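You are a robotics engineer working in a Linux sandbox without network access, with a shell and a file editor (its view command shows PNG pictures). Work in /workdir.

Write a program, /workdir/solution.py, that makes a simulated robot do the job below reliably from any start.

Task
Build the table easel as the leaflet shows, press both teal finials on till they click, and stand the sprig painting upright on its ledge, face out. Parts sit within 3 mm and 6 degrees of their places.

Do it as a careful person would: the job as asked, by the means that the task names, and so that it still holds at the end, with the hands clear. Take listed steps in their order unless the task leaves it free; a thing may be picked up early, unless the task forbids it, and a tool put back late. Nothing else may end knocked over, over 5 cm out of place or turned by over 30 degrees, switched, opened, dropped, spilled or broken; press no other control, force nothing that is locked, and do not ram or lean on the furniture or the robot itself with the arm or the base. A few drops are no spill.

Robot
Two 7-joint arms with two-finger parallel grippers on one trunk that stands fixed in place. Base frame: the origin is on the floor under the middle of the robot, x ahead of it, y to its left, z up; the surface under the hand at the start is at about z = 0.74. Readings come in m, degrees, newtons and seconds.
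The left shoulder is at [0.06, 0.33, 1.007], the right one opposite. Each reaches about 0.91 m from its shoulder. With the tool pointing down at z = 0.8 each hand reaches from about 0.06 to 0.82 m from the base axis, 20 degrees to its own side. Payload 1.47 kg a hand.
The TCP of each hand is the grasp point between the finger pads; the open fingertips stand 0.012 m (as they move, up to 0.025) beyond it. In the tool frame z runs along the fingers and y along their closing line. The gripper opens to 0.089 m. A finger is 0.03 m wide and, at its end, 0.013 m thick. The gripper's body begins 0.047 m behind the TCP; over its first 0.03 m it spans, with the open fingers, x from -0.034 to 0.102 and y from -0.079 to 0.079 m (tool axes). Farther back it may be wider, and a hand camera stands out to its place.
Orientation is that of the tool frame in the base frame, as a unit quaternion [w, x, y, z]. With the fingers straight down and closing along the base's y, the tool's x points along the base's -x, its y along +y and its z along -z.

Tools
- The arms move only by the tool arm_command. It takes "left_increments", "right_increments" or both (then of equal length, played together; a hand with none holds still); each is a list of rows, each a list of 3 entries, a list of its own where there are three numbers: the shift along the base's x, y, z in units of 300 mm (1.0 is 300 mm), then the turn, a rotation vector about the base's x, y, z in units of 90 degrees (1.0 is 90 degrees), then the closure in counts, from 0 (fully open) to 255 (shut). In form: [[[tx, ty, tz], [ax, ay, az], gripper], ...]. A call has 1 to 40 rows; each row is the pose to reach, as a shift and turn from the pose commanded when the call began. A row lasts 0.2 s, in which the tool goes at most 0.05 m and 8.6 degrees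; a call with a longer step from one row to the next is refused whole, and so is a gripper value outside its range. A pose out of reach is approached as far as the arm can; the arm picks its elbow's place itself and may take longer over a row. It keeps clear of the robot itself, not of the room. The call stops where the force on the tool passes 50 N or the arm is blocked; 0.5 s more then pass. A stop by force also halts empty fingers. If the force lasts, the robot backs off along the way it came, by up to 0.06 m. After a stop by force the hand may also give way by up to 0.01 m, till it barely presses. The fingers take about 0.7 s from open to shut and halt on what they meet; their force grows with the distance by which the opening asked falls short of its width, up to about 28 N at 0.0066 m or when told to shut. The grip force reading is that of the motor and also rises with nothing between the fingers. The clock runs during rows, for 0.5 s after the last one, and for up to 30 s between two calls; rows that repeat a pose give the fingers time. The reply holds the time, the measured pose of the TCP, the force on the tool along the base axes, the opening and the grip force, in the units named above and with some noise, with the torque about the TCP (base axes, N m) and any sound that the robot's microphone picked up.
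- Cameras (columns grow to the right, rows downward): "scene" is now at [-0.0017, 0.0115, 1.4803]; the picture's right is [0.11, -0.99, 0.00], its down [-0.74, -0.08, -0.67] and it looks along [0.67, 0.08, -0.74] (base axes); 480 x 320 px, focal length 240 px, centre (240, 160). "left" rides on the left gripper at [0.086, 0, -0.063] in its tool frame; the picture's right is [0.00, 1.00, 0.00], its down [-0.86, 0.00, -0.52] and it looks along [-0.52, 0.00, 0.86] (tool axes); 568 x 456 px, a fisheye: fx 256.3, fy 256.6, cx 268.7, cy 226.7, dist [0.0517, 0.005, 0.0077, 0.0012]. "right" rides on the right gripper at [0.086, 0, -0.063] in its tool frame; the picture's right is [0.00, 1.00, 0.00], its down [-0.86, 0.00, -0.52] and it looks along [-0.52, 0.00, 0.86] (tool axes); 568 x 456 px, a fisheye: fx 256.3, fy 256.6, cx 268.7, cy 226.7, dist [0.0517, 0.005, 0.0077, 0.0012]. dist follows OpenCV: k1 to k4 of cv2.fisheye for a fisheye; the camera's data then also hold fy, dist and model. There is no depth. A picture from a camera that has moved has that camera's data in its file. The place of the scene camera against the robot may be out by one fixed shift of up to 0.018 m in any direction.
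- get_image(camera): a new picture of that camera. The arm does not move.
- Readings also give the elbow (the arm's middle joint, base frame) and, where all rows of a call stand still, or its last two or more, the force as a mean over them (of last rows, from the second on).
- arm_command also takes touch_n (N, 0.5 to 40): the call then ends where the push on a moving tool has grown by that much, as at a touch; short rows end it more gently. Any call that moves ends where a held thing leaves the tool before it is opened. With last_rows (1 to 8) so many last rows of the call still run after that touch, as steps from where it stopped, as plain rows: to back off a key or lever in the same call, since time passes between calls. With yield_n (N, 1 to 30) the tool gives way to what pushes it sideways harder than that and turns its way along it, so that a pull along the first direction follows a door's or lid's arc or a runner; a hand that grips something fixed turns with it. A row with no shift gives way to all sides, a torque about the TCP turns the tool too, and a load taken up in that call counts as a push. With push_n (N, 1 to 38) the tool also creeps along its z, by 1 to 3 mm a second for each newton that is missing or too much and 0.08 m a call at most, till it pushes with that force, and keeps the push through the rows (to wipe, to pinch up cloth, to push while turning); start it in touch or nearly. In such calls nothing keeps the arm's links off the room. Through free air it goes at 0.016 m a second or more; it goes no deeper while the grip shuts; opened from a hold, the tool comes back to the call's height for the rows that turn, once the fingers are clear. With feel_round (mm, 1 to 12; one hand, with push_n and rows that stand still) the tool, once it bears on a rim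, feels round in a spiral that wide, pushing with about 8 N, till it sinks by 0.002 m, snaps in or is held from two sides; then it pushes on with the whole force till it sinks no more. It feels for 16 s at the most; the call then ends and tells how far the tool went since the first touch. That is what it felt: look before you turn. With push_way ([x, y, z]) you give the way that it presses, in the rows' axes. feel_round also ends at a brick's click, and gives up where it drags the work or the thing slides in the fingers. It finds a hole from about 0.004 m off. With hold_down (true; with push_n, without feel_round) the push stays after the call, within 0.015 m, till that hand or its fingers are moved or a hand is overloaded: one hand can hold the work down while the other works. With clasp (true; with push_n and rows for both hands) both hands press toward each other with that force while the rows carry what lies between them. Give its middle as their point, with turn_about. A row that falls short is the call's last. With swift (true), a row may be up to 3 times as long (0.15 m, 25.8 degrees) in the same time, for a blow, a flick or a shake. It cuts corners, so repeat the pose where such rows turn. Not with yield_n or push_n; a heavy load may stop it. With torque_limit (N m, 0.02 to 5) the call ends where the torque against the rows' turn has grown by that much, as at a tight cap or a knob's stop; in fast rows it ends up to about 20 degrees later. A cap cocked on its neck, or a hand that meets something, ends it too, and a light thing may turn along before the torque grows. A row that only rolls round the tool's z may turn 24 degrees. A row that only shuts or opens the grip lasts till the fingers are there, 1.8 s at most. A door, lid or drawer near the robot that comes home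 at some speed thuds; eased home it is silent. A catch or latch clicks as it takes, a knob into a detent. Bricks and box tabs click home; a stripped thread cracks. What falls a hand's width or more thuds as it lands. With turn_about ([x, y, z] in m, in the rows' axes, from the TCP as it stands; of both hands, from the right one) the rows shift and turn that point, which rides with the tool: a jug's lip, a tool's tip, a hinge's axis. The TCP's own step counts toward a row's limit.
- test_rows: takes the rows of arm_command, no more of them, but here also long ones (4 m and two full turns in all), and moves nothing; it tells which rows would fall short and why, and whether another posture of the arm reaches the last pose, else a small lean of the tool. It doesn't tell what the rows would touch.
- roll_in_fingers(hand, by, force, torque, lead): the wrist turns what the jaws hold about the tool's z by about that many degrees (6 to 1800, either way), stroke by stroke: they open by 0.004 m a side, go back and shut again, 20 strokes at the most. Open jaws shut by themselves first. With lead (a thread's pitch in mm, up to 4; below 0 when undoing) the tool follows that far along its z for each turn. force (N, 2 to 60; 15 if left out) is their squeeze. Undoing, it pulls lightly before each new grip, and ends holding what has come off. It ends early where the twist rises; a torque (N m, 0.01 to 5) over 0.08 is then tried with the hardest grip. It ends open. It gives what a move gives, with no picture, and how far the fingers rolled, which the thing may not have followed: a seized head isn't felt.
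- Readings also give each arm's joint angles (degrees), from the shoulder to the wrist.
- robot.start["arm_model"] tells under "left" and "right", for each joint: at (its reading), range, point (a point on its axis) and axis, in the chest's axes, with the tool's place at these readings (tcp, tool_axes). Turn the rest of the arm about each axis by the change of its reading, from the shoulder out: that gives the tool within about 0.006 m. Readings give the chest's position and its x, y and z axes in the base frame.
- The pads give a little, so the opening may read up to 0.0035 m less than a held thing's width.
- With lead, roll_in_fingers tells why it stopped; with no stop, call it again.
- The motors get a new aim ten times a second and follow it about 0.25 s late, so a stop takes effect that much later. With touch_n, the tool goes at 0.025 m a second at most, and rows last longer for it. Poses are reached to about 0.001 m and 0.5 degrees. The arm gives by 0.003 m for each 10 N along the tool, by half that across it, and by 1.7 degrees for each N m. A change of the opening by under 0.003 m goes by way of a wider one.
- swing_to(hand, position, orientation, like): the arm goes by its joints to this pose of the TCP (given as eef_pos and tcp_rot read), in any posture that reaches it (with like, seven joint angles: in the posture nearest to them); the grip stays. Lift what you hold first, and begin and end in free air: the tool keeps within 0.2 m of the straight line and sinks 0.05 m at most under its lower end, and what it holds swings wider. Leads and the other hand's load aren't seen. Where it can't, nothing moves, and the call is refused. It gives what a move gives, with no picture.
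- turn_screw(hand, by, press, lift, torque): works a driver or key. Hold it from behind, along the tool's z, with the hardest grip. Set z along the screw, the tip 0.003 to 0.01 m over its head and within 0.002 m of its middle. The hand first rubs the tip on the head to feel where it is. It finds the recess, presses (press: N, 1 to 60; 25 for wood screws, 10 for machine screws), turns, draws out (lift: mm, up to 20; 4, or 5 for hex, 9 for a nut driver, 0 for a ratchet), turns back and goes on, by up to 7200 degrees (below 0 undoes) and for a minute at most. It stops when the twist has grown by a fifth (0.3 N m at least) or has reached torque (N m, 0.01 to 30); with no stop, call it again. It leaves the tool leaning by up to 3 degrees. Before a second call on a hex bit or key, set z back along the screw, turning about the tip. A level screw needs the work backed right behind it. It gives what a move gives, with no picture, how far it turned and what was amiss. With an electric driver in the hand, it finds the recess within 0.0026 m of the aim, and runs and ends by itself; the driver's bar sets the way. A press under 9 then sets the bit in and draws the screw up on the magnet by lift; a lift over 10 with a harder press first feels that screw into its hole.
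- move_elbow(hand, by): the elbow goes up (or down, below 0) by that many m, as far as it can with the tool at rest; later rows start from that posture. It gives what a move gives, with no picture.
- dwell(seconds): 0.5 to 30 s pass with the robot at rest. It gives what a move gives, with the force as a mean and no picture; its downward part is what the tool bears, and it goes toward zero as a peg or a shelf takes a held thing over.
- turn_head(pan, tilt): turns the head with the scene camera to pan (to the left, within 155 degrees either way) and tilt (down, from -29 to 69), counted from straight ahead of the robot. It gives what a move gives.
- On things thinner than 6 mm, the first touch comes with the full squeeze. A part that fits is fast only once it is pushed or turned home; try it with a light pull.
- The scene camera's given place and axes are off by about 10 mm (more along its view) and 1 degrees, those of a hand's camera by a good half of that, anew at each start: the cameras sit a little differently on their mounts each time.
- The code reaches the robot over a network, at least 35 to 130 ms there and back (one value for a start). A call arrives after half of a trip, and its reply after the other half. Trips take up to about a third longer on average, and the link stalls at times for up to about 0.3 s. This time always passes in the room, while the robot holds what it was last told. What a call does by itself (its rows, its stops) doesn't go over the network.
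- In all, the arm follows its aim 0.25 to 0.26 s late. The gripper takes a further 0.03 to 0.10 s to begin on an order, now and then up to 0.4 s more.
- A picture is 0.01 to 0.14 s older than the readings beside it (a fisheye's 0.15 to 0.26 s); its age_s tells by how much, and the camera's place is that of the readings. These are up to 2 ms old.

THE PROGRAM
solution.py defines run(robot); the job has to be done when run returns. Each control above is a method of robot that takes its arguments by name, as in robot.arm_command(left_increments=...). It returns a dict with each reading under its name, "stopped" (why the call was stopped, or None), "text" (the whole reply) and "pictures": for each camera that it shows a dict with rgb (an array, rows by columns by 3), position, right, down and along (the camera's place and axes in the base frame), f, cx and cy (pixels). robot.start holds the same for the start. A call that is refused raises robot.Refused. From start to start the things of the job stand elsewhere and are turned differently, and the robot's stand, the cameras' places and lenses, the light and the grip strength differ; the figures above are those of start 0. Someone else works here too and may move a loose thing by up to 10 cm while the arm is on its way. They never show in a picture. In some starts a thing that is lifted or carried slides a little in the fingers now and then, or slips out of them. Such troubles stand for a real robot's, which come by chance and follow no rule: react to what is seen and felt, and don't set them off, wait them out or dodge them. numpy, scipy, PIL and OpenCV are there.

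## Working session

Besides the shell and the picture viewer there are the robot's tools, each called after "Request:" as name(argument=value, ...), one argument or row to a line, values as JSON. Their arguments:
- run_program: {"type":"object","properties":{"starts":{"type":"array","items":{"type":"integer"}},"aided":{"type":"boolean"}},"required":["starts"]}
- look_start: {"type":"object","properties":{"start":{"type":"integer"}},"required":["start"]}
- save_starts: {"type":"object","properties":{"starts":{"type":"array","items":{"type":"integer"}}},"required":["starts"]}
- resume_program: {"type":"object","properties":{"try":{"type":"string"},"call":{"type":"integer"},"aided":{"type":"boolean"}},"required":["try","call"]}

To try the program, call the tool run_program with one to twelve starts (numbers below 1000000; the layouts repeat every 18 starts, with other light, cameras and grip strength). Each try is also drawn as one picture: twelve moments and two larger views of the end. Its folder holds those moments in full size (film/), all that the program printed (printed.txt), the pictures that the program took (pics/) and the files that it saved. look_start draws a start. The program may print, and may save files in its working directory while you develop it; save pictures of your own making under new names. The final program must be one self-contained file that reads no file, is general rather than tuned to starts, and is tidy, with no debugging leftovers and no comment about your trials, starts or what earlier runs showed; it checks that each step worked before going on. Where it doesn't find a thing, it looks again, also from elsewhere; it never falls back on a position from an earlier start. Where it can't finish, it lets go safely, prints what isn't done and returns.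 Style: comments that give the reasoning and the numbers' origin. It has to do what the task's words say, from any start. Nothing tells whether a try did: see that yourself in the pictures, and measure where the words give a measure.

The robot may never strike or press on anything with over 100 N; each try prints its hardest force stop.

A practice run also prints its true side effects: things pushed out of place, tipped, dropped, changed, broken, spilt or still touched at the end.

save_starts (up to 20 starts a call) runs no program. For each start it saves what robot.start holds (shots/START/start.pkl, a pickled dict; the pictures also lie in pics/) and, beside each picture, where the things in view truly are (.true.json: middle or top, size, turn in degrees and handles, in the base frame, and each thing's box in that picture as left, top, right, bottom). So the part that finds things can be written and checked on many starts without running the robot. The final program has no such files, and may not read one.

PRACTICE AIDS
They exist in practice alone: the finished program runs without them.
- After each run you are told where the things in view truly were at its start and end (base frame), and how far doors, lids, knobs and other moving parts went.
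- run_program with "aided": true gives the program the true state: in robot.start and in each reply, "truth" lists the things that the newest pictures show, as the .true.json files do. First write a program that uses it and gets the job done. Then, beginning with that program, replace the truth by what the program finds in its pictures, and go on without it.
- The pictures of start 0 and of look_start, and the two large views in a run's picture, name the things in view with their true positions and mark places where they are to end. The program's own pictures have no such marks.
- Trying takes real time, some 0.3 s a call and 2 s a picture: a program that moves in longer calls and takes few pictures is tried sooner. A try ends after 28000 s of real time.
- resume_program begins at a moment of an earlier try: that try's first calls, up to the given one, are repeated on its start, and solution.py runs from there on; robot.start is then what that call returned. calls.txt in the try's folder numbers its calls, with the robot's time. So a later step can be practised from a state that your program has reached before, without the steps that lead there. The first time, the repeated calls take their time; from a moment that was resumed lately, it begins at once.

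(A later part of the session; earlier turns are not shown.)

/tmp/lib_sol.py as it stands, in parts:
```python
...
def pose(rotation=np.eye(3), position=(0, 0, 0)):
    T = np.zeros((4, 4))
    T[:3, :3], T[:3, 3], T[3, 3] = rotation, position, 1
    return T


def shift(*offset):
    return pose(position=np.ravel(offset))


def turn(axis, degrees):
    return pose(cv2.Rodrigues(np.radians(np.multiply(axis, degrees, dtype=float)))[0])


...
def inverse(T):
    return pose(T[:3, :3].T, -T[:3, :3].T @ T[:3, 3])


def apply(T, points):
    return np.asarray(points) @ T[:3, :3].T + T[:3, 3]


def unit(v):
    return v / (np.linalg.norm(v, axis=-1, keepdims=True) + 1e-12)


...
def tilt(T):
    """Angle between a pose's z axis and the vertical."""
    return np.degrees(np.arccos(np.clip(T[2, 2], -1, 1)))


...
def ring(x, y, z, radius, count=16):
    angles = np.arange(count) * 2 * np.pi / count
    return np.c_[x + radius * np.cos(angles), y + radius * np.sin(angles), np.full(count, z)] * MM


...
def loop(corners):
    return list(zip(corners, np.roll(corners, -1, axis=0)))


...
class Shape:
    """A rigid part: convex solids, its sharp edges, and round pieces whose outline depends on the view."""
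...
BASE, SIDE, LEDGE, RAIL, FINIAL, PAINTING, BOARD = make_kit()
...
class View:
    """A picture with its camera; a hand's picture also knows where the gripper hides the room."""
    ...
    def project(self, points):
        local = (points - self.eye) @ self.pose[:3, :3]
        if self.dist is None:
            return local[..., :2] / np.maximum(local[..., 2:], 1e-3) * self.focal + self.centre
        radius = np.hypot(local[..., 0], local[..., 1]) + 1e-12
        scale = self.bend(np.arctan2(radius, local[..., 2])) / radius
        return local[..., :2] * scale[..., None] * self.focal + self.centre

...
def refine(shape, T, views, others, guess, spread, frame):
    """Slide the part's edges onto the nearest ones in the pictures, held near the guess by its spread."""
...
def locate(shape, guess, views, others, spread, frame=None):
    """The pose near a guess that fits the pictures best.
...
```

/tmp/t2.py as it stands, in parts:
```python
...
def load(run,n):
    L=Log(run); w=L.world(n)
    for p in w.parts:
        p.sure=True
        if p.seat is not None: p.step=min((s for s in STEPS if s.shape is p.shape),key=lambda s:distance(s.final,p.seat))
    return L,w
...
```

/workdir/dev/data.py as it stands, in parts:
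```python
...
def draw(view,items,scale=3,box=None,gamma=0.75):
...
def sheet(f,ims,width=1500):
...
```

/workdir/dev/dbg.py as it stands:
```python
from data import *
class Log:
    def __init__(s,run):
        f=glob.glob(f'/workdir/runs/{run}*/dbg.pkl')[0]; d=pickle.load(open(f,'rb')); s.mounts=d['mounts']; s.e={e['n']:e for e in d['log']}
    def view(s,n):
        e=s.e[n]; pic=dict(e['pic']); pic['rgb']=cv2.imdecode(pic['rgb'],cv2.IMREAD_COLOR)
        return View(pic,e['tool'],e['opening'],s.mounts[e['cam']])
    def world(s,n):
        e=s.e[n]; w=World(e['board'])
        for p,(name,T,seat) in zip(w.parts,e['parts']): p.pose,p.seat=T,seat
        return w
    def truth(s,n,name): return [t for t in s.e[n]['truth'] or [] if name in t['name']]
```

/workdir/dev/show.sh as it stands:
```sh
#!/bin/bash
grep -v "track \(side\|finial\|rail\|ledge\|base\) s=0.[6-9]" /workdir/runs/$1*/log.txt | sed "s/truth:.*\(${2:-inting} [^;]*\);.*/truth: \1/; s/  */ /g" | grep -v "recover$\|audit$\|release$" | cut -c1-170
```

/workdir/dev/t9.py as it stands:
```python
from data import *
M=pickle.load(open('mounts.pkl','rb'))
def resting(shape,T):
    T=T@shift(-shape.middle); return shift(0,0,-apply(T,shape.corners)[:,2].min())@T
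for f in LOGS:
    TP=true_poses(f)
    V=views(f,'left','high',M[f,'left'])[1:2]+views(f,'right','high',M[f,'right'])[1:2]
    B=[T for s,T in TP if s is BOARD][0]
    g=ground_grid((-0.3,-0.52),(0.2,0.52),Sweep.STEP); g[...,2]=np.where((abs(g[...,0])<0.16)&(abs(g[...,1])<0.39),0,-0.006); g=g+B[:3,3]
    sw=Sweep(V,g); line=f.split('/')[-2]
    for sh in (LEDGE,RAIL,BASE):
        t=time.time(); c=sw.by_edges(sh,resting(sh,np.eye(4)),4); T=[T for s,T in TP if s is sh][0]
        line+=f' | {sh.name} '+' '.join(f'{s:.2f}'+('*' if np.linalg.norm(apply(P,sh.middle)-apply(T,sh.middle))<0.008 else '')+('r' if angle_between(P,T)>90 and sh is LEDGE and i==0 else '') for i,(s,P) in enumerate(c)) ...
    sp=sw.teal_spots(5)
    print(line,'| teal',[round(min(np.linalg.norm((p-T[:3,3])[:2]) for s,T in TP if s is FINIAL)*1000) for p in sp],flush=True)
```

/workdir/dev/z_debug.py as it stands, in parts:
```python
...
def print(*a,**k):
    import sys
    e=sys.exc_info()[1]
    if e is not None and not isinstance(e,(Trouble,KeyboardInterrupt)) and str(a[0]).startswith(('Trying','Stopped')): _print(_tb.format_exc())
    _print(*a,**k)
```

```bash
cd /workdir && cat /tmp/t6.py; echo ------; cat /tmp/t9.py; echo -----; cat dev/data.py | head -60; cat dev/z_debug.py
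```

```text
import sys; sys.path.insert(0,'/workdir/dev')
from dbg import *
import collections
cases=[]
for d in sorted(glob.glob('/workdir/runs/0[2-4]*/dbg.pkl')):
    run=d.split('/')[-2]
    try: L=Log(run)
    except Exception as e: continue
    for n,e in L.e.items():
        if not e['truth'] or L.mounts[e['cam']] is None: continue
        for t in L.truth(n,'finial'):
            c=np.array(t['centre']); eye=(e['tool']@L.mounts[e['cam']])[:3,3]; dist=np.linalg.norm(c-eye)
            held=e['load'] and e['load'][0]=='finial' and np.linalg.norm(c-e['tool'][:3,3])<0.04
            if dist<0.3:
                kind='held' if held else 'built' if c[2]>0.92 else {0:'up',1:'lying',2:'down'}[0 if t['tilt']<20 else 1 if t['tilt']<120 else 2]
                cases.append((run,n,kind,dist,t))
print(collections.Counter((k,d<0.2) for _,_,k,d,_ in cases))
print(collections.Counter((r,t['tilt']) for r,_,k,d,t in cases if k in('lying','down')))
rng=np.random.default_rng(0); out=[]
for kind in ('held','built','up','lying','down'):
    cs=[c for c in cases if c[2]==kind]; cs=[cs[i] for i in sorted(rng.permutation(len(cs))[:45])]
    for run,n,kind,dist,t in cs:
        if not out or run!=out[-1][0]: L=Log(run)
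        out.append((run,n,kind,dist,t,L.e[n],L.mounts))
pickle.dump(out,open('/tmp/fin.pkl','wb'))
------
import sys; sys.path.insert(0,'/workdir/dev')
from dbg import *
import collections, lib_sol as S
cs=[c for c in pickle.load(open('/tmp/fin.pkl','rb')) if c[2] in('up','lying','down') and (c[0],c[1])!=('023_start1',28)]
def mk(prof,split,rims=()):
    rings=[ring(0,0,z,r,24) for z,r in prof]
    return Shape('finial',[],[e for z,r in rims for e in loop(ring(0,0,z,r))],[rings[a:b] for a,b in split])
P0=((0, 9), (8, 9), (13.5, 11.5), (17.5, 11.5), (23, 7)); sp=[(0,2),(1,5)]
M={'two':mk(P0,sp),'hole':mk(P0,sp,[(0,4.2)]),'hole+top':mk(P0,sp,[(0,4.2),(23,7)]),'hole+foot':mk(P0,sp,[(0,4.2),(0,9)]),'hole+foot+top':mk(P0,sp,[(0,4.2),(0,9),(23,7)])}
R=collections.defaultdict(list); ims=[]
for run,n,kind,dist,t,e,mounts in cs[::int(sys.argv[1])]:
    pic=dict(e['pic']); pic['rgb']=cv2.imdecode(pic['rgb'],cv2.IMREAD_COLOR); v=View(pic,e['tool'],e['opening'],mounts[e['cam']])
    w=World(e['board'])
    for p,(name,T,seat) in zip(w.parts,e['parts']): p.pose=T if name!='finial' else None
    rot=turn(Y,76) if kind=='lying' else turn(Y,180) if kind=='down' else np.eye(4)
    G=shift(t['centre'])@rot@shift(0,0,-0.0115); vs=[T for T in w.variants(FINIAL,G) if misfit(FINIAL,T,G)[1]>50]
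    for k,sh in M.items():
        sh.__dict__.pop('skin',None); old=dict(FINIAL.__dict__); FINIAL.__dict__.update(sh.__dict__)
        f=locate(FINIAL,G,[v],w.solids(),(1.5,1.5,1,.3,.3,3))
        if f.count>15:
            o=[locate(FINIAL,T,[v],w.solids(),(1.5,1.5,1,.3,.3,10)).support for T in vs]
            R[kind,k].append((f.support,f.support-max(o)))
            if k=='hole+foot+top' and kind!='up' and dist<0.2: ims.append(draw(v,[(FINIAL,f.pose)],4,'auto'))
        FINIAL.__dict__.update(old)
for key in sorted(R):
    a=np.array(R[key]); print(key,len(a),*[f'{nm} {np.percentile(a[:,i],[0,15,50,100])}' for i,nm in enumerate(('sum','margin'))])
sheet('/tmp/p.png',ims)
-----
import sys,pickle,glob,time,os
sys.path.insert(0,'/workdir')
import numpy as np
np.set_printoptions(precision=2,suppress=True,linewidth=170)
src=''.join(open(f).read() for f in sorted(glob.glob('/workdir/src/*.py')))
open(f'/tmp/lib_sol{os.getpid()}','w').write(src); os.replace(f'/tmp/lib_sol{os.getpid()}','/tmp/lib_sol.py'); sys.path.insert(0,'/tmp')
from lib_sol import *
LOGS=sorted(glob.glob('/workdir/runs/01[56]*/log.pkl'))
def views(f,cam,tag=None,mount=None):
    return [View(e['pic'],e['tool'],e['opening'] or FULL_OPENING,mount) for e in pickle.load(open(f,'rb')) if e['cam']==cam and tag in (None,e['tag'])]
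def truth(f):
    out={}
    for e in pickle.load(open(f,'rb')):
        for t in e['truth'] or []:
            out[(t['name'],round(t['centre'][0],2),round(t['centre'][1],2))]=t
    return list(out.values())
def true_poses(f):
    out=[]
    for t in truth(f):
        c=np.array(t['centre']); n=t['name']
        sh={'easel side':SIDE,'easel ledge':LEDGE,'easel top rail':RAIL,'sprig painting':PAINTING,'teal finial':FINIAL,'easel base':BASE}.get(n)
        if n=='blue project board': out.append((BOARD,shift(c[0],c[1],0.746)))
        if sh: out.append((sh,level(c,t['yaw']+90)@shift(-sh.middle)))
    return out
def draw(view,items,scale=3,box=None,gamma=0.75):
    im=(255*(np.clip(view.rgb,0,255)/255)**gamma).astype(np.uint8)
    im=cv2.resize(im,None,fx=scale,fy=scale,interpolation=cv2.INTER_CUBIC); allp=[]
    for sh,T in items:
        for v,p,t in visible_edges(sh,T,[view],[s for o,P in items if P is not T for s in o.at(P)]):
            uv=(view.project(apply(T,p))+0.5)*scale-0.5; allp.append(uv)
            for u in uv: cv2.circle(im,tuple(int(x) for x in np.rint(u*16)),12,(0,255,0),-1,cv2.LINE_AA,4)
    if box=='auto' and allp:
        a=allp[0]; l=np.maximum(a.min(0)-15*scale,0).astype(int); h=(a.max(0)+15*scale).astype(int); im=im[l[1]:h[1],l[0]:h[0]]
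    elif box is not None and box!='auto': im=im[box[1]*scale:box[3]*scale,box[0]*scale:box[2]*scale]
    return im
def sheet(f,ims,width=1500):
    rows=[[]]
    for im in ims:
        if sum(i.shape[1]+4 for i in rows[-1])+im.shape[1]>width and rows[-1]: rows.append([])
        rows[-1].append(im)
    R=[]
    for r in rows:
        h=max(i.shape[0] for i in r); R.append(np.hstack([np.pad(i,((0,h-i.shape[0]+4),(0,4),(0,0))) for i in r]))
    w=max(r.shape[1] for r in R)
    cv2.imwrite(f,np.vstack([np.pad(r,((0,0),(0,w-r.shape[1]),(0,0))) for r in R])[:,:,::-1])


# ======== dev only
import time as _t, pickle as _pk, traceback as _tb
np.set_printoptions(precision=1,suppress=True,linewidth=200)
_SH={'easel side':SIDE,'easel ledge':LEDGE,'easel top rail':RAIL,'sprig painting':PAINTING,'teal finial':FINIAL,'easel base':BASE}
_D=dict(t0=_t.time(),truth=None,n=0,log=[],job=None,calls=0)
def _p(*a): print(f"[{_t.time()-_D['t0']:.0f}s c{_D['calls']} p{_D['n']}]",*a,flush=True)
def _err(shape,T):
    c=[t for t in _D['truth'] or [] if _SH.get(t['name']) is shape]
    if not c: return ''
    m=apply(T,shape.middle); t=min(c,key=lambda t:np.linalg.norm(m-t['centre']))
    return f"err {(m-t['centre'])*1000} yaw {(heading(T)-t['yaw']-90+90)%180-90:.1f}"
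_look=Arm.look
def look(self):
    v=_look(self); _D['truth']=self.readings.get('truth'); _D['n']+=1; v.n=_D['n']
    pic=dict(self.readings['pictures'][self.name]); pic['rgb']=cv2.imencode('.png',np.asarray(pic['rgb'],np.uint8))[1]
    w=_D['job'].world; l=_D['job'].load
    _D['log'].append(dict(n=v.n,cam=self.name,pic=pic,tool=v.tool,opening=v.opening,truth=_D['truth'],board=w.board,parts=[(p.name,p.pose,p.seat) for p in w.parts],load=l and (l.part.name,l.pose)))
    return v
Arm.look=look
def _wrap(cls,name,before=None,after=None):
    f=getattr(cls,name) if cls else globals()[name]
    def g(*a,**k):
        if before: before(*a,**k)
        r=f(*a,**k)
        if after: after(r,*a,**k)
        return r
    setattr(cls,name,g) if cls else globals().__setitem__(name,g)
_track=track
def track(shape,guess,views,others,near,far,frame=None):
    r=_track(shape,guess,views,others,near,far,frame)
    d=apply(r.pose,shape.middle)-apply(guess,shape.middle); rot=rotation_between(guess,r.pose)
    if frame is not None: d=d@frame[:3,:3]; rot=rot@frame[:3,:3]
    _p(f"    track {shape.name}{' in hand' if frame is not None else ''} s={r.support:.2f} n={r.count} d={d*1000} r={rot}",_err(shape,r.pose)); return r
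_wrap(None,'calibrate',after=lambda r,*a:_p('calibrated',round(r[1],2)))
_wrap(World,'search',after=lambda r,w,parts,*a:_p('  search',*[f"\n      {p.name} "+('LOST' if p.pose is None else f"{p.pose[:3,3]*1000} tilt {tilt(p.pose):.0f} {_err(p.shape,p.pose)}") for p in parts]))
_J=[]
_wrap(World,'judge',after=lambda r,w,p,*a,**k:_J.append(f"{r.support:.2f}"))
_wrap(World,'confirm',before=lambda *a:_J.clear(),after=lambda r,w,p,*a:_p('  confirm',p.name,r,' '.join(_J),*([f'tilt {tilt(p.pose):.0f} head {heading(p.pose):.0f}',_err(p.shape,p.pose)] if r else [])))
_wrap(Job,'do',before=lambda j,s:_p('STEP',s.name))
_wrap(Job,'grasp',before=lambda j,p,h:_p(f"  pick {p.name} {h.arm.name} at {h.tool[:3,3]*1000} lean {180-tilt(h.tool):.0f} roll {np.degrees(h.arm.chain.roll(h.tool)):.0f} grasp {h.grasp.pose[:3,3]*1000} open {h.opening*1000:.0f} cost {h.cost:.1f}"),
      after=lambda r,j,p,h:_p(f"  gripped w={h.arm.opening*1000:.1f} dq={np.degrees(h.arm.joints-h.arm.chain.natural(h.arm.tool,False)).round() if h.arm.chain.natural(h.arm.tool,False) is not None else None}"))
for _n in ('recover','let_go','audit','set_down','regrasp','tip_back','press','release','find','dislodge','push','centre'): _wrap(Job,_n,before=lambda j,*a,_n=_n,**k:_p('  '+_n))
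def _felt(r,a,target,force,**k):
    l=_D['job'].load
    if r or force!=6: _p(f"    feel {force}N -> {r} short by {(a.tool[:3,3]-target[:3,3])*1000} F={a.reading('ft_force')} {a.heard}")
_wrap(Arm,'feel',after=_felt)
def _note(reply,a,*args,**k):
    if reply.get('stopped') and 'as much as was asked' not in reply['stopped']: _p('    STOPPED',reply['stopped'],a.tool[:3,3]*1000)
    for line in reply['text'].splitlines():
        if line.startswith('heard'): _p('    '+line)
    f=a.reading('ft_force')
    if np.linalg.norm(f)>12: _p('    FORCE',f)
_wrap(Arm,'call',after=_note)
_wrap(Job,'__init__',after=lambda r,j,*a:_D.update(job=j))
class _R:
    def __init__(s,r): s._r=r
    def __getattr__(s,n):
        f=getattr(s._r,n)
        if n in('start','Refused'): return f
        def g(*a,**k):
            _D['calls']+=1
            if _t.time()-_D['t0']>_D.get('cap',1500): raise KeyboardInterrupt('dev time cap')
            return f(*a,**k)
        return g
def _restore(job,run,n):
    import glob
    d=_pk.load(open(glob.glob(f'/workdir/runs/{run}*/dbg.pkl')[0],'rb')); e=[e for e in d['log'] if e['n']==n][0]
    for a in job.arms: a.mount=d['mounts'][a.name]
    w=job.world=World(e['board'])
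    for p,(name,T,seat) in zip(w.parts,e['parts']):
        p.pose,p.seat,p.sure=T,seat,p.home is not None
        if seat is not None: p.step=min((s for s in STEPS if s.shape is p.shape),key=lambda s:distance(s.final,seat))
def _peek(tag,name='painting'):
    j=_D['job']; r=j.robot.get_image(camera=j.busy.name)
    _p('   PEEK',tag,[(t['centre'],t['yaw'],t.get('tilt')) for t in r['truth'] if name in t['name']],'tool',j.busy.tool[:3,3]*1000,'aim',j.busy.aim[:3,3]*1000,f'w {j.busy.opening*1000:.1f}')
def _truths():
    return '; '.join(f"{t['name'][-6:]} {np.round(np.array(t['centre'])*1000)} y{t['yaw']:.0f} t{t['tilt']}" for t in _D['truth'] or [] if t['name'] in _SH)
_wrap(Job,'audit',after=lambda r,j:_p('   truth:',_truths()))
# ---- injected drops
_rng=np.random.default_rng()
_D['drops']={}
_go=Job.go
def go(self,arm,goal):
    l=self.load
    if l and _D['drops'].get(l.part.name,0)>_rng.random() and getattr(l.part,'dropped',0)<_D.get('most',1) and (l.part.shape is not FINIAL or goal[2,3]>0.9):
        l.part.dropped=getattr(l.part,'dropped',0)+1
        rows=along([arm.aim,*self.way_to(arm,goal)],0.03,7.5)[-36:]
        k=_D.get('row') or int(_rng.integers(1,len(rows)+1)); rows=(rows+rows[-1:]*3)[:k+3]; wide=int(255*(1-(l.width+0.006)/FULL_OPENING))
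        _p(f'INJECT drop of {l.part.name} at row {k}/{len(rows)}',apply(rows[k-1]@l.pose,l.part.shape.middle)*1000)
        inc=[[((T[:3,3]-arm.aim[:3,3])/0.3).tolist(),(rotation_between(arm.aim,T)/90).tolist(),255 if i<k else wide] for i,T in enumerate(rows)]
        rep=arm.call('arm_command',**{arm.name+'_increments':inc}); arm.aim=arm.tool if rep['stopped'] else rows[-1]; arm.play([arm.aim]*3)
        raise Trouble('injected drop')
    _go(self,arm,goal)
Job.go=go
_run=run
def run(robot):
    import io,sys,contextlib as cl
    real=sys.stdout; f=open('log.txt','w')
    class Tee:
        def write(s,x):
            f.write(x); f.flush()
            if any(k in x for k in ('Trying','Stopped:','Not done','is built','INJECT','Error','end, clock')): real.write(x[-110:].strip()+'\n')
        def flush(s): pass
    with cl.redirect_stdout(Tee()):
        try: _run(_R(robot))
        except BaseException: print(_tb.format_exc())
        _p('end, clock',_D['job'].readings['clock'])
    f.close()
    _pk.dump(dict(log=_D['log'],mounts={a.name:a.mount for a in _D['job'].arms}),open('dbg.pkl','wb'))
_wrap(Job,'push',before=lambda j,h,way,length:_p(f"    push {h.arm.name} way {way} len {length*1000:.0f} at {h.tool[:3,3]*1000} z {h.tool[:3,2]} y {h.tool[:3,1]}"))
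_print=print
def print(*a,**k):
    import sys
    e=sys.exc_info()[1]
    if e is not None and not isinstance(e,(Trouble,KeyboardInterrupt)) and str(a[0]).startswith(('Trying','Stopped')): _print(_tb.format_exc())
    _print(*a,**k)
```

```bash
cd /workdir && cat > /tmp/u2.py <<'E'
import sys; sys.path.insert(0,'/workdir/dev')
from dbg import *
cases=[]
for d in sorted(glob.glob('/workdir/runs/04[56]*/dbg.pkl'))+sorted(glob.glob('/workdir/runs/0[23]*/dbg.pkl'))+sorted(glob.glob('/workdir/runs/04[0-4]*/dbg.pkl')):
    run=d.split('/')[-2]
    try: L=Log(run)
    except Exception as e: continue
    for n,e in L.e.items():
        if not e['truth'] or L.mounts[e['cam']] is None: continue
        for t in L.truth(n,'finial'):
            c=np.array(t['centre']); eye=(e['tool']@L.mounts[e['cam']])[:3,3]; dist=np.linalg.norm(c-eye)
            held=e['load'] and e['load'][0]=='finial' and np.linalg.norm(c-e['tool'][:3,3])<0.04
            if dist<0.25 and not held and c[2]<0.765:
                kind=min((0,76,131,180),key=lambda a:abs(a-t['tilt']))
                if abs(kind-t['tilt'])<5: cases.append((run,n,kind,dist,t,e,L.mounts))
import collections
print(collections.Counter((c[2],c[3]<0.17) for c in cases))
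print(cases[0][4])
pickle.dump(cases,open('/tmp/fin2.pkl','wb'))
ims=[]
for kind in (0,76,131,180):
  cs=sorted([c for c in cases if c[2]==kind and c[0][:3]=='046'],key=lambda c:c[3])[:16:2]
  for run,n,kind,dist,t,e,mounts in cs:
    pic=dict(e['pic']); pic['rgb']=cv2.imdecode(pic['rgb'],cv2.IMREAD_COLOR); v=View(pic,e['tool'],e['opening'],mounts[e['cam']])
    u=v.project(np.array([t['centre']]))[0]; r=0.02/dist*256
    im=cv2.getRectSubPix(v.rgb,(int(2*r),int(2*r)),tuple(u)); im=cv2.resize(im,(180,180),interpolation=cv2.INTER_CUBIC)
    im=(255*(im/255)**0.7).astype(np.uint8); cv2.putText(im,f'{kind} {run[-2:]} {n}',(2,12),0,0.45,(255,255,0)); ims.append(im)
sheet('/tmp/p.png',ims,1480)
E
python3 /tmp/u2.py
```

```text
Counter({(0, np.False_): 358, (0, np.True_): 168, (131, np.False_): 74, (131, np.True_): 60, (180, np.False_): 25, (180, np.True_): 22, (76, np.False_): 17, (76, np.True_): 5})
{'name': 'teal finial', 'centre': [0.758, 0.296, 0.757], 'size': [0.023, 0.023, 0.023], 'yaw': -90.0, 'tilt': 0, 'foot_top_z': [0.746, 0.769]}
```

View /tmp/p.png

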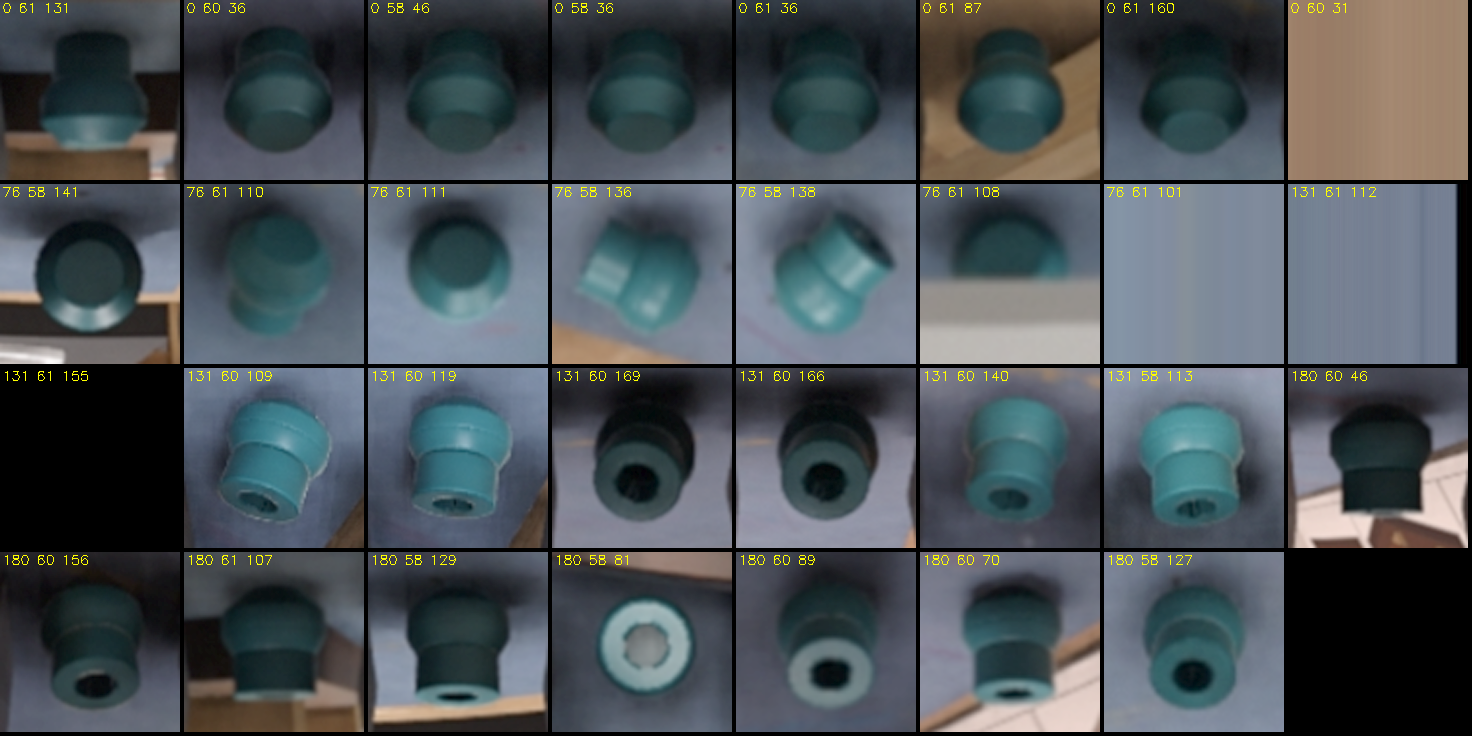

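```bash
cd /workdir && dev/show.sh 046_start61 inial | grep -n -B22 -A6 "refused" | cut -c1-190 | head -70; echo ......; dev/show.sh 046_start61 inial | grep -n -B32 -A6 "does not go" | cut -c1-170 | head -60
```

```text
93-Trying again: the fingers missed the finial.
94-[1053s c236 p76] truth: inial [393. 11. 751.] y122 t0
95-[1054s c236 p76] find
96-[1089s c242 p79] search 
97- finial [447. 266.2 754.3] tilt 76 err [ 0.6 -0.8 -2. ] yaw -88.1
98-[1114s c246 p81] confirm finial True 0.62 0.48 0.57 0.52 0.41 0.51 0.63 0.59 0.58 0.60 0.61 tilt 76 head 135 err [ 0.2 0.3 -2. ] yaw -78.6
99-[1114s c246 p81] STEP left finial
100-[1115s c246 p81] regrasp
101-[1118s c246 p81] pick finial left at [443.7 267.6 777. ] lean 25 roll -145 grasp [-16.1 0. 29.2] open 41 cost 1.9
102-[1135s c250 p82] track finial s=0.47 n=34 d=[ 0.1 -0.2 0. ] r=[0. 0. 0.] err [ 0.3 0.1 -1.9] yaw -78.6
103-[1141s c253 p83] track finial s=0.46 n=24 d=[ 0. -0.1 0. ] r=[0. 0. 0.] err [ 0.3 -0. -1.9] yaw -78.6
104-[1143s c254 p83] gripped w=23.3 dq=[-16. -0. 16. 0. -1. -1. 0.]
105-[1146s c255 p83] set_down
106-[1157s c257 p84] track finial in hand s=0.59 n=25 d=[-2.8 -0.2 1.5] r=[ 0.1 -0.8 0. ] err [ 1.1 -0.3 -3.8] yaw 68.1
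107-[1161s c259 p85] track finial in hand s=0.65 n=15 d=[-0. -0.1 0. ] r=[ 0. -0. 0.] err [ 1.9 0.4 -4.3] yaw 68.6
108-[1167s c261 p85] feel 5N -> True short by [-0. -0.4 6.6] F=[-0.4 -0.3 -0.3] 
109-[1173s c264 p85] STEP left finial
110-[1175s c264 p85] pick finial left at [392.5 10.7 770.1] lean 0 roll -5 grasp [ 0. 0. 30.7] open 41 cost 0.0
111-[1183s c266 p86] confirm finial True 0.85 0.56 0.61 0.61 0.69 0.65 0.67 0.55 0.58 0.64 tilt 0 head -130 err [-0.5 -0. 0. ] yaw 18.5
112-[1192s c271 p87] gripped w=22.6 dq=[ 42. 51. -74. -32. -109. -104. 130.]
113-[1202s c273 p87] INJECT drop of finial at row 5/8 [557. 208. 967.7]
114-Trying again: injected drop.
115:Trying again: the robot refused: it found no way there; nothing moved.
116-[1247s c288 p90] truth: inial [556. 210. 937.] y83 t0
117-[1247s c288 p90] find
118-[1274s c294 p93] search 
119- finial [555.7 209.4 925.8] tilt 0 err [-0.3 -0.6 0.3] yaw -66.2
120-[1295s c298 p95] confirm finial True 0.83 0.51 0.53 0.55 0.51 0.46 0.57 0.54 0.54 0.51 tilt 0 head -158 err [-0.3 -0.7 0.3] yaw 28.7
121-[1295s c298 p95] STEP left finial
......
170-[1766s c415 p131] gripped w=22.3 dq=[-7. 0. 8. 0. -4. -2. 2.]
171-[1785s c419 p132] track finial in hand s=0.85 n=56 d=[-0.8 0.2 -0.2] r=[-0.1 -0.1 0.1] err [ 0. 1.5 -0.4] yaw 80.6
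172-[1793s c421 p133] track finial in hand s=0.86 n=55 d=[-0.2 0.1 0.2] r=[-0.1 -0. 0. ] err [ 0.3 1.7 -0.6] yaw 81.0
173-[1800s c424 p133] feel 5N -> True short by [ 1.1 -0.2 17.1] F=[-1.2 0.2 0.9] 
174-[1803s c425 p134] track finial in hand s=0.85 n=54 d=[-0.2 0. 0.2] r=[-0. 0. 0.] err [-0.3 2.8 0. ] yaw 81.2
175-[1812s c428 p135] track finial in hand s=0.84 n=55 d=[-0.1 0. 0.2] r=[-0. 0. 0.] err [ 0.1 3.2 -0.4] yaw 81.0
176-[1817s c429 p135] feel 5N -> True short by [ 0.5 -0.4 16.1] F=[0.1 0.8 0.8] 
177-[1820s c430 p136] track finial in hand s=0.85 n=54 d=[-0.2 0. 0.1] r=[-0. 0. 0.] err [-0.5 3. -0. ] yaw 81.0
178-[1829s c433 p137] track finial in hand s=0.87 n=54 d=[-0.1 -0. 0.1] r=[-0. 0. 0.] err [-0.3 3.5 -1.2] yaw 81.0
179-[1834s c434 p137] feel 5N -> True short by [ 0.9 -0.2 16.1] F=[-0.3 0.4 0.9] 
180-[1838s c435 p138] track finial in hand s=0.86 n=55 d=[-0.1 -0. 0.1] r=[-0. 0. 0.] err [-0.3 3.3 -0.2] yaw 81.0
181-[1848s c438 p139] track finial in hand s=0.87 n=55 d=[-0. -0. 0.1] r=[-0. 0. 0.] err [-0.3 3.6 -1. ] yaw 81.1
182-[1859s c442 p139] feel 5N -> True short by [ 0.4 -0.4 16. ] F=[ 0.5 -0.1 0.8] 
183-[1863s c443 p140] track finial in hand s=0.86 n=55 d=[-0.1 0. 0.1] r=[-0. 0. 0.] err [-0.7 3.5 -0.4] yaw 81.0
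184-[1873s c446 p141] track finial in hand s=0.87 n=55 d=[-0. -0. 0.1] r=[-0. 0. 0.] err [ 0.1 4. -1.3] yaw 81.1
185-[1880s c447 p141] feel 5N -> True short by [ 0.7 0.1 16. ] F=[-0.4 0.6 0.5] 
186-[1883s c448 p142] track finial in hand s=0.86 n=55 d=[-0.1 0. 0. ] r=[-0. 0. 0.] err [-0.5 3.4 -0.4] yaw 81.0
187-[1895s c451 p143] track finial in hand s=0.87 n=55 d=[ 0. -0. 0.] r=[-0. 0. 0.] err [ 0.2 3.3 -0.8] yaw 81.0
188-[1901s c452 p143] feel 5N -> True short by [ 0.5 -0.3 16.4] F=[ 0.3 -0.7 0.9] 
189-[1905s c453 p144] track finial in hand s=0.85 n=54 d=[-0. 0. 0.1] r=[-0. 0. 0.] err [-0.7 3.8 -0.5] yaw 81.0
190-[1914s c456 p145] track finial in hand s=0.84 n=55 d=[-0. -0. 0.] r=[-0. -0. 0.] err [ 0.1 3.9 -1.3] yaw 80.6
191-[1919s c457 p145] feel 5N -> True short by [ 0.7 -0.4 15.8] F=[0.2 0.4 0.5] 
192-[1922s c458 p146] track finial in hand s=0.86 n=55 d=[-0. -0. 0.] r=[-0. 0. 0.] err [ 0.4 3.9 -0.5] yaw 80.6
193-[1931s c461 p147] track finial in hand s=0.84 n=55 d=[0. 0. 0.] r=[-0. 0. 0.] err [ 0.3 3.9 -0.3] yaw 80.8
194-[1936s c463 p147] feel 5N -> True short by [ 0.6 -0.4 15.8] F=[ 0.1 -0.5 0.4] 
195-[1940s c464 p148] track finial in hand s=0.87 n=54 d=[-0.1 0. -0.1] r=[-0. 0. 0.] err [-0.3 3.3 -0.5] yaw 80.3
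196-[1948s c467 p149] track finial in hand s=0.87 n=54 d=[ 0.1 -0. 0.1] r=[-0. 0. 0.] err [-0.4 3.2 -0.6] yaw 81.2
197-[1955s c470 p149] feel 5N -> True short by [ 1.1 0.1 16.5] F=[-0.3 0. 0.9] 
198-[1959s c471 p150] track finial in hand s=0.84 n=54 d=[-0.1 -0. -0. ] r=[-0. 0. 0.] err [ 0.4 3.9 -0.6] yaw 81.1
199-[1966s c474 p151] track finial in hand s=0.86 n=54 d=[0.1 0. 0. ] r=[-0. 0. 0.] err [-0.4 3.6 -1.2] yaw 81.2
200-[1973s c477 p151] feel 5N -> True short by [ 0.6 0. 15.7] F=[-0.5 -0.4 1.1] 
201-[1976s c478 p152] track finial in hand s=0.86 n=54 d=[-0.1 0. -0. ] r=[-0. 0.1 -0. ] err [-0.2 3.1 -0.4] yaw 81.1
202:Trying again: the finial does not go into its place.
203-[1984s c480 p153] track finial in hand s=0.85 n=54 d=[ 0.1 -0. 0. ] r=[0. 0. 0.] err [-0.1 3.2 -0.4] yaw 81.1
204-[1984s c480 p153] set_down
205-[1996s c482 p154] track finial in hand s=0.84 n=55 d=[ 0.1 -0. -0.1] r=[ 0. -0.1 0. ] err [-3.8 -1.2 -0.5] yaw 81.0
206-[2000s c484 p155] track finial in hand s=0.84 n=55 d=[ 0. -0. -0.1] r=[-0. -0.1 0. ] err [-3.7 -1.2 -0.4] yaw 80.9
207-[2005s c486 p155] feel 5N -> True short by [-0.1 -0.6 8.1] F=[-0.5 0.2 0.3] 
208-[2038s c496 p158] truth: inial [669. 509. 759.] y-57 t131
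```

```bash
cd /workdir && cat src/c_arm.py
```

```text
# ---------------------------------------------------------------- arms

FINGERS_DOWN = pose(np.diag([1.0, -1.0, -1.0]))   # camera on the far side: the wrist's last joint is mid-range


class Bump(Trouble):
    """A hand has met something hard at speed; that is not to happen again and again."""
    patience = 2


class Chain:
    """An arm's kinematics from the model in robot.start; angles in radians."""

    def __init__(self, model, chest):
        self.zero = np.radians(model["at"])
        self.low, self.high = np.radians(model["range"]).T
        self.low[4], self.high[4] = np.radians([-115, 115])   # farther round, the wrist has flipped and can't get back
        self.points, self.axes = apply(chest, model["point"]), unit(np.array(model["axis"])) @ chest[:3, :3].T
        self.tool = chest @ pose(Rotation.from_matrix(np.transpose(model["tool_axes"])).as_matrix(), model["tcp"])
        self.shoulder = self.points[0]
        # Places to work at keep this far from the joints' ends, for the robot picks its elbow a little
        # differently and a straightened arm gets stuck. Ways between them may use up a third of that.
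        self.margins = np.radians([[10, 10, 10, 42, 10, 10, 24], [10, 10, 10, 6, 10, 10, 24]])

    def forward(self, q):
        """The tool's pose, and a point on and the direction of each joint's axis."""
        R, t, points, axes = np.eye(3), np.zeros(3), np.empty((7, 3)), np.empty((7, 3))
        for i, rotation in enumerate((q - self.zero)[:, None] * self.axes):
            points[i], axes[i] = R @ self.points[i] + t, R @ self.axes[i]
            R = R @ cv2.Rodrigues(rotation)[0]
            t = points[i] - R @ self.points[i]
        return pose(R, t) @ self.tool, points, axes

    def solve(self, T, q, rounds=12, strict=True):
        """Joint angles near q for the pose T, with the elbow kept up; None if there are none."""
        weight, margins = np.array([1, 1, 1, 0.3, 0.3, 0.3]), self.margins * (1 if strict else 0.67)
        for count in range(rounds):
            tool, points, axes = self.forward(q)
            error = np.append(T[:3, 3] - tool[:3, 3], np.radians(rotation_between(tool, T))) * weight
            if count and np.linalg.norm(error) < 0.001:
                return q
            jacobian = np.vstack([np.cross(axes, tool[:3, 3] - points).T, axes.T]) * weight[:, None]
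            back = jacobian.T @ np.linalg.inv(jacobian @ jacobian.T + 1e-4 * np.eye(6))
            change = back @ error
            if count < rounds / 2:
                change -= (np.eye(7) - back @ jacobian)[:, 2] * 0.3 * q[2]
            q = np.clip(q + change * min(1, 0.4 / (np.abs(change).max() + 1e-9)),
                        self.low + margins[0], self.high - margins[1])
        return None

    def roll(self, T):
        """How far the tool is turned from the direction in which the arm reaches out to it."""
        x, y, _ = T[:3, 3] - self.shoulder
        yaw = np.arctan2(T[1, 0] + T[0, 1], T[0, 0] - T[1, 1])
        return (np.arctan2(y, x) - yaw + np.pi) % (2 * np.pi) - np.pi

    def near(self, T):
        """A quick test that rules out poses far out of reach: the wrist lies some 0.24 m behind the TCP."""
        return np.linalg.norm(apply(T, (0, 0, -0.24)) - self.shoulder) < 0.73

    def natural(self, T, strict=True):
        """The plain elbow-up posture for a pose, or None."""
        x, y, _ = T[:3, 3] - self.shoulder
        mirror = np.sign(self.axes[0, 2])   # the left arm's odd joints count backwards
        guess = np.array([np.arctan2(y, x) * mirror, 0.1, 0, 1.8, 0, 1.3, self.roll(T) * mirror])
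        return self.solve(T, guess, 24, strict) if self.near(T) else None

    def within_reach(self, T):
        """The pose, drawn in toward the shoulder as far as need be; None if 0.2 m won't do."""
        inward = unit((self.shoulder - T[:3, 3]) * (1, 1, 0))
        return next((P for P in (shift(inward * d) @ T for d in np.arange(0, 0.21, 0.02))
                     if self.natural(P) is not None), None)

    def halfway(self, A, B):
        """The pose between two, turned the way round that the wrist can go."""
        T = pose(turn(rotation_between(A, B), 0.5)[:3, :3] @ A[:3, :3], (A[:3, 3] + B[:3, 3]) / 2)
        if abs(self.roll(T) - (self.roll(A) + self.roll(B)) / 2) > np.pi / 2:
            T = T @ turn(Z, 180)
        return T

    def wrist_room(self, q, solids):
        """How far the wrist and the forearm, as balls of 55 mm radius, are from solids and from the robot's body."""
        _, points, axes = self.forward(q)
        wrist = np.linspace(points[6] + axes[6] * ((points[5] - points[6]) @ axes[6]), points[5], 3)
        # By test_rows, the wrist must stay 0.06 m before the shoulders and 0.24 m from the other one.
        chest = (wrist - self.shoulder)[:, 0].min() - 0.06
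        other_arm = np.linalg.norm(wrist - self.shoulder * (1, -1, 1), axis=1).min() - 0.24
        balls = np.vstack([wrist, np.linspace(points[5], points[3], 6)[1:]])
        return min(clearance(balls, solids, 0.08) - 0.055, chest, other_arm)


class Arm:
    """One arm: its readings, the pose it was last told, and its basic moves."""

    def __init__(self, robot, readings, name):
        self.robot, self.readings, self.name = robot, readings, name
        self.sign = 1 if name == "left" else -1
        chest = pose(np.transpose(readings["chest axes"]), readings["chest position"])
        self.chain = Chain(robot.start["arm_model"][name], chest)
        self.aim, self.closure = self.tool, 0
        self.mount = None   # the camera's pose in the tool frame, once calibrated
        self.heard = ""
        self.strained = False   # whether it has fallen short of a pose since it last took the plain posture
        self.rest = level((0.33, 0.52 * self.sign, 1.1), 30 * self.sign) @ FINGERS_DOWN

    def reading(self, key):
        return np.array(self.readings[f"{self.name}_{key}"], float)

    @property
    def tool(self):
        return pose(Rotation.from_quat(np.roll(self.reading("tcp_rot"), -1)).as_matrix(), self.reading("eef_pos"))

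    @property
    def opening(self):
        return float(self.reading("width"))

    @property
    def joints(self):
        return np.radians(self.reading("joint angles"))

    def twist(self):
        """By how much the farthest joint is off the plain posture."""
        plain = self.chain.natural(self.tool, strict=False)
        return 180 if plain is None else np.degrees(np.abs(self.joints - plain).max())

    def call(self, control, **arguments):
        try:
            reply = getattr(self.robot, control)(**arguments)
        except self.robot.Refused as refusal:
            raise Trouble(f"the robot refused: {refusal}") from None
        self.readings.update(reply)
        self.heard += " ".join(line for line in reply["text"].splitlines() if line.startswith("heard"))
        return reply

    def play(self, poses, **options):
        """Go through poses, one a row. Returns why the arm stopped early, or None."""
        for first in range(0, len(poses), 40):
            part = poses[first:first + 40]
            rows = [[((T[:3, 3] - self.aim[:3, 3]) / 0.3).tolist(), (rotation_between(self.aim, T) / 90).tolist(),
                     self.closure] for T in part]
            reply = self.call("arm_command", **{self.name + "_increments": rows}, **options)
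            why = reply["stopped"] or ("out of reach" if "out of reach" in reply["text"] else None)
            if not why:
                self.aim = part[-1]
                continue
            self.aim, self.strained = self.tool, self.strained or why == "out of reach"
            if "row's line" in reply["text"]:   # after a touch the aim stays on the way, beside the tool
                way = along([part[0]] + part, 0.2 * MM, 0.5)
                self.aim = min(way, key=lambda T: distance(T, self.aim))
            return why
        return None

    def move(self, *poses, step=0.04, **options):
        """Go straight from pose to pose; the last row is repeated so that the arm is at rest afterwards."""
        rows = along([self.aim, *poses], step, np.clip(step * 250, 2, 7.5))
        return self.play(rows + rows[-1:], **options)

    def mishap(self, why):
        if why == "out of reach":
            return Trouble(f"the {self.name} arm fell short of a pose")
        return Trouble("the part slipped out") if "left the tool" in why else Bump("a hand ran into something")

    def travel(self, *poses, step=0.04):
        far = distance(self.aim, poses[-1]) > 0.06
        why = self.move(*poses, step=step)
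        if why:
            raise self.mishap(why)
        if far:   # rows count from the robot's own aim, which a stop leaves a little unknown: learn it back
            self.aim = shift(0.3 * (self.tool[:3, 3] - self.aim[:3, 3])) @ self.aim

    def feel(self, target, force, step=2 * MM):
        """Go slowly to a pose; True if something was touched on the way."""
        why = self.move(target, step=step, touch_n=force)
        if why and "as much as was asked" not in why:
            raise self.mishap(why)
        return bool(why)

    def creep(self, target):
        """A short move close to things, on which nothing should be met."""
        if self.feel(target, 6, step=5 * MM):
            raise Trouble(f"the {self.name} hand met something")

    def settle(self, target, within, point=(0, 0, 0)):
        """Bring a point of the tool closely to its place: the joints stick by about 1 mm, the readings show it."""
        for _ in range(4):
            error = apply(target, point) - apply(self.tool, point)
            twist = rotation_between(self.tool, target)
            if np.linalg.norm(error * (1, 1, 0.4)) < within and np.linalg.norm(twist) < 0.5:
                return
            aim = pose(turn(twist, 0.7 * (np.linalg.norm(twist) > 0.25))[:3, :3] @ self.aim[:3, :3])
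            aim[:3, 3] = apply(self.aim, point) + 0.7 * error - apply(aim, point)
            self.travel(aim, step=0.01)

    def grip(self, opening):
        closure = int(np.clip(round(255 * (1 - opening / FULL_OPENING)), 0, 255))
        if closure != self.closure:
            self.closure = closure
            self.play([self.aim] * 3)

    def swing(self, T):
        """Take the plain posture at a pose in free air."""
        q = self.chain.natural(T)
        self.call("swing_to", hand=self.name, position=T[:3, 3].tolist(), like=np.degrees(q).tolist(),
                  orientation=np.roll(Rotation.from_matrix(T[:3, :3]).as_quat(), 1).tolist())
        self.aim, self.strained = self.tool, False

    def look(self):
        time.sleep(0.4)   # a picture is a quarter second old: the arm must have been at rest by then
        picture = self.call("get_image", camera=self.name)["pictures"][self.name]
        return View(picture, self.tool, self.opening, self.mount)
```

```bash
cd /workdir && dev/show.sh 046_start61 inial | sed -n 160,170p; cat > /tmp/u3.py <<'E'
import sys; sys.path.insert(0,'/workdir/dev')
from dbg import *
L=Log('046_start61'); ims=[]
for n in (130,131,132,133,134,136,140,150):
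    e=L.e[n]; v=L.view(n); t=min(L.truth(n,'finial'),key=lambda t:np.linalg.norm(t['centre']-e['tool'][:3,3]))
    print(n,t['centre'],t['tilt'],'in tool',apply(inverse(e['tool']),t['centre'])*1000, e['load'] and apply(e['load'][1],FINIAL.middle)*1000,'lean',180-tilt(e['tool']))
    if e['load']: ims.append(draw(v,[(FINIAL,e['tool']@e['load'][1])],4,'auto'))
sheet('/tmp/p.png',ims)
E
python3 /tmp/u3.py
```

```text
[1605s c387 p119] find
[1640s c393 p122] search 
 finial [556.6 254.8 745.4] tilt 0 err [ 0.6 -0.2 -0.1] yaw -51.4
[1666s c397 p124] confirm finial True 0.83 0.67 0.64 0.63 0.67 0.64 0.54 0.59 0.63 0.61 tilt 0 head 136 err [ 0.3 -0.4 -0.1] yaw -53.7
[1666s c397 p124] find
[1704s c404 p127] search 
 finial [677.3 514.5 754.2] tilt 76 err [-0.7 -1.1 -2.1] yaw 2.9
[1732s c408 p129] confirm finial True 0.63 0.51 0.42 0.50 0.58 0.58 0.53 0.60 0.49 0.51 tilt 76 head -144 err [-0.6 -1.4 -2.1] yaw 3.0
[1732s c408 p129] STEP left finial
[1739s c408 p129] pick finial left at [556.3 258.7 780.1] lean 36 roll -100 grasp [ 4.1 0. 34.7] open 41 cost 2.7
[1766s c415 p131] gripped w=22.3 dq=[-7. 0. 8. 0. -4. -2. 2.]
130 [0.556, 0.255, 0.757] 0 in tool [11.55  0.02 64.  ] None lean 36.33105062000422
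131 [0.556, 0.255, 0.757] 0 in tool [11.66 -0.24 20.23] None lean 36.33105062000422
132 [0.556, 0.191, 0.968] 1 in tool [10.57  0.24 19.77] [10.35  0.   21.16] lean 36.07866907026218
133 [0.557, 0.191, 0.951] 1 in tool [10.43  0.57 19.75] [ 9.57  0.22 21.01] lean 36.07713436991148
134 [0.558, 0.189, 0.945] 1 in tool [11.46  0.05 19.74] [ 9.36  0.28 21.23] lean 36.17794738967922
136 [0.558, 0.189, 0.945] 1 in tool [11.31 -0.14 19.98] [ 9.08  0.3  21.63] lean 36.255272050857315
140 [0.559, 0.188, 0.945] 1 in tool [11.19 -0.44 19.82] [ 8.68  0.31 22.14] lean 36.255272050857315
150 [0.559, 0.188, 0.945] 0 in tool [11.2   0.71 19.68] [ 8.47  0.28 22.48] lean 36.25792209334679
```

View /tmp/p.png

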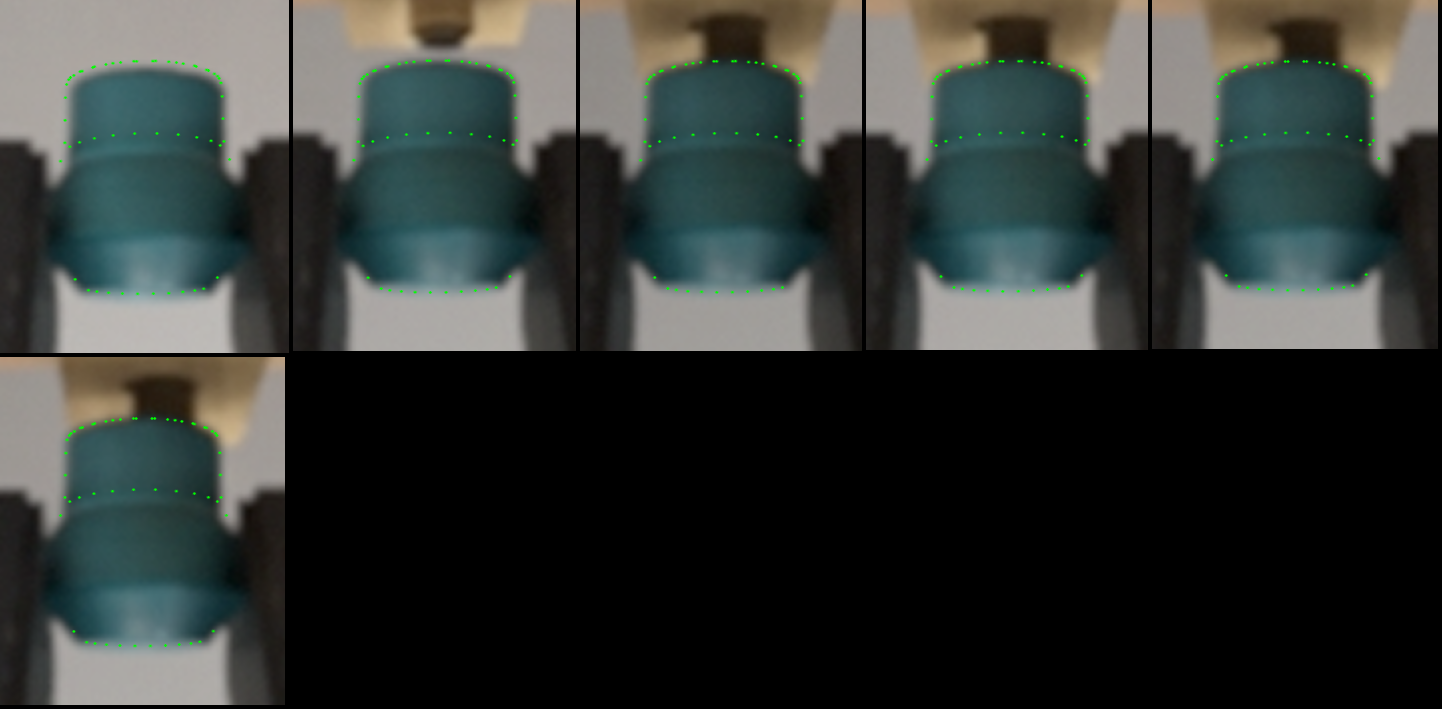

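```bash
cd /workdir && python3 /tmp/t6.py >/dev/null && cat > /tmp/u4.py <<'E'
import sys; sys.path.insert(0,'/workdir/dev')
from dbg import *
import collections, lib_sol as S
cs=[c for c in pickle.load(open('/tmp/fin.pkl','rb')) if c[2]=='held' and c[4]['tilt']<3][::2]
c2=pickle.load(open('/tmp/fin2.pkl','rb'))
for k in (0,180): cs+=sorted([c for c in c2 if c[2]==k and c[3]<0.14],key=lambda c:hash((c[1],c[3])))[:16]
D=[]
for run,n,kind,dist,t,e,mounts in cs:
    pic=dict(e['pic']); pic['rgb']=cv2.imdecode(pic['rgb'],cv2.IMREAD_COLOR); v=View(pic,e['tool'],e['opening'],mounts[e['cam']])
    G=shift(t['centre'])@turn(Y,180 if kind==180 else 0)@shift(0,0,-0.0115)
    s=unit(t['centre']-v.eye); F=pose(Rotation.align_vectors([s],[Z])[0].as_matrix(),t['centre'])
    f=locate(FINIAL,G,[v],[],(1.5,1.5,.2,.5,.5,.5),F)
    if f.count>30 and f.support>0.6: D.append((kind,v,f.pose,G,F))
print(len(D))
def mk(rf,zn,z1,z2,rb,rt,H,z0,rh):
    rings=[ring(0,0,z,r,24) for z,r in ((z0,rf),(zn,rf),(z1,rb),(z2,rb),(H,rt))]
    return Shape('x',[],loop(ring(0,0,z0,rh))+loop(ring(0,0,z0,rf)),[rings[:2],rings[1:]])
def ev(p,depth=False):
    sh=mk(*p); out=collections.defaultdict(list)
    for kind,v,T,G,F in D:
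        sp=np.array([1.5e-3,1.5e-3,(5 if depth else .1)*1e-3,.5,.5,.5]); f=refine(sh,T,[v],[],G,sp,F)
        out[kind].append((apply(f.pose,FINIAL.middle)-F[:3,3])@F[:3,2]*1000 if depth else f.support)
    return {k:(round(float(np.mean(x)),3),round(float(np.std(x)),2)) for k,x in out.items()} if depth else np.mean(sum(out.values(),[]))
p=np.array([9,8,13.5,17.5,11.5,7,23,0,4.2]); best=ev(p); print(best,ev(p,True))
for rnd in range(2):
  for i,st in enumerate((.15,.6,.6,.5,.15,.3,.2,.2,.25)):
    for sg in (1,-1):
        moved=False
        while True:
            q=p.copy(); q[i]+=sg*st/(1+rnd); s=ev(q)
            if s<=best: break
            p,best,moved=q,s,True
        if moved: break
  print(p,best,ev(p,True),flush=True)
E
time python3 /tmp/u4.py
```

```text
42
0.7325014794286259 {'held': (1.069, 1.28), 0: (0.266, 0.95), 180: (1.105, 1.39)}
[ 8.85  8.   12.9  17.5  11.5   7.   23.    0.    4.2 ] 0.7459375982392318 {'held': (0.48, 1.29), 0: (-0.079, 0.95), 180: (0.572, 1.29)}
[ 8.85  8.   12.9  17.5  11.5   7.   23.    0.    4.2 ] 0.7459375982392318 {'held': (0.48, 1.29), 0: (-0.079, 0.95), 180: (0.572, 1.29)}
real	1m6.412s
user	1m2.884s
sys	0m2.156s
```

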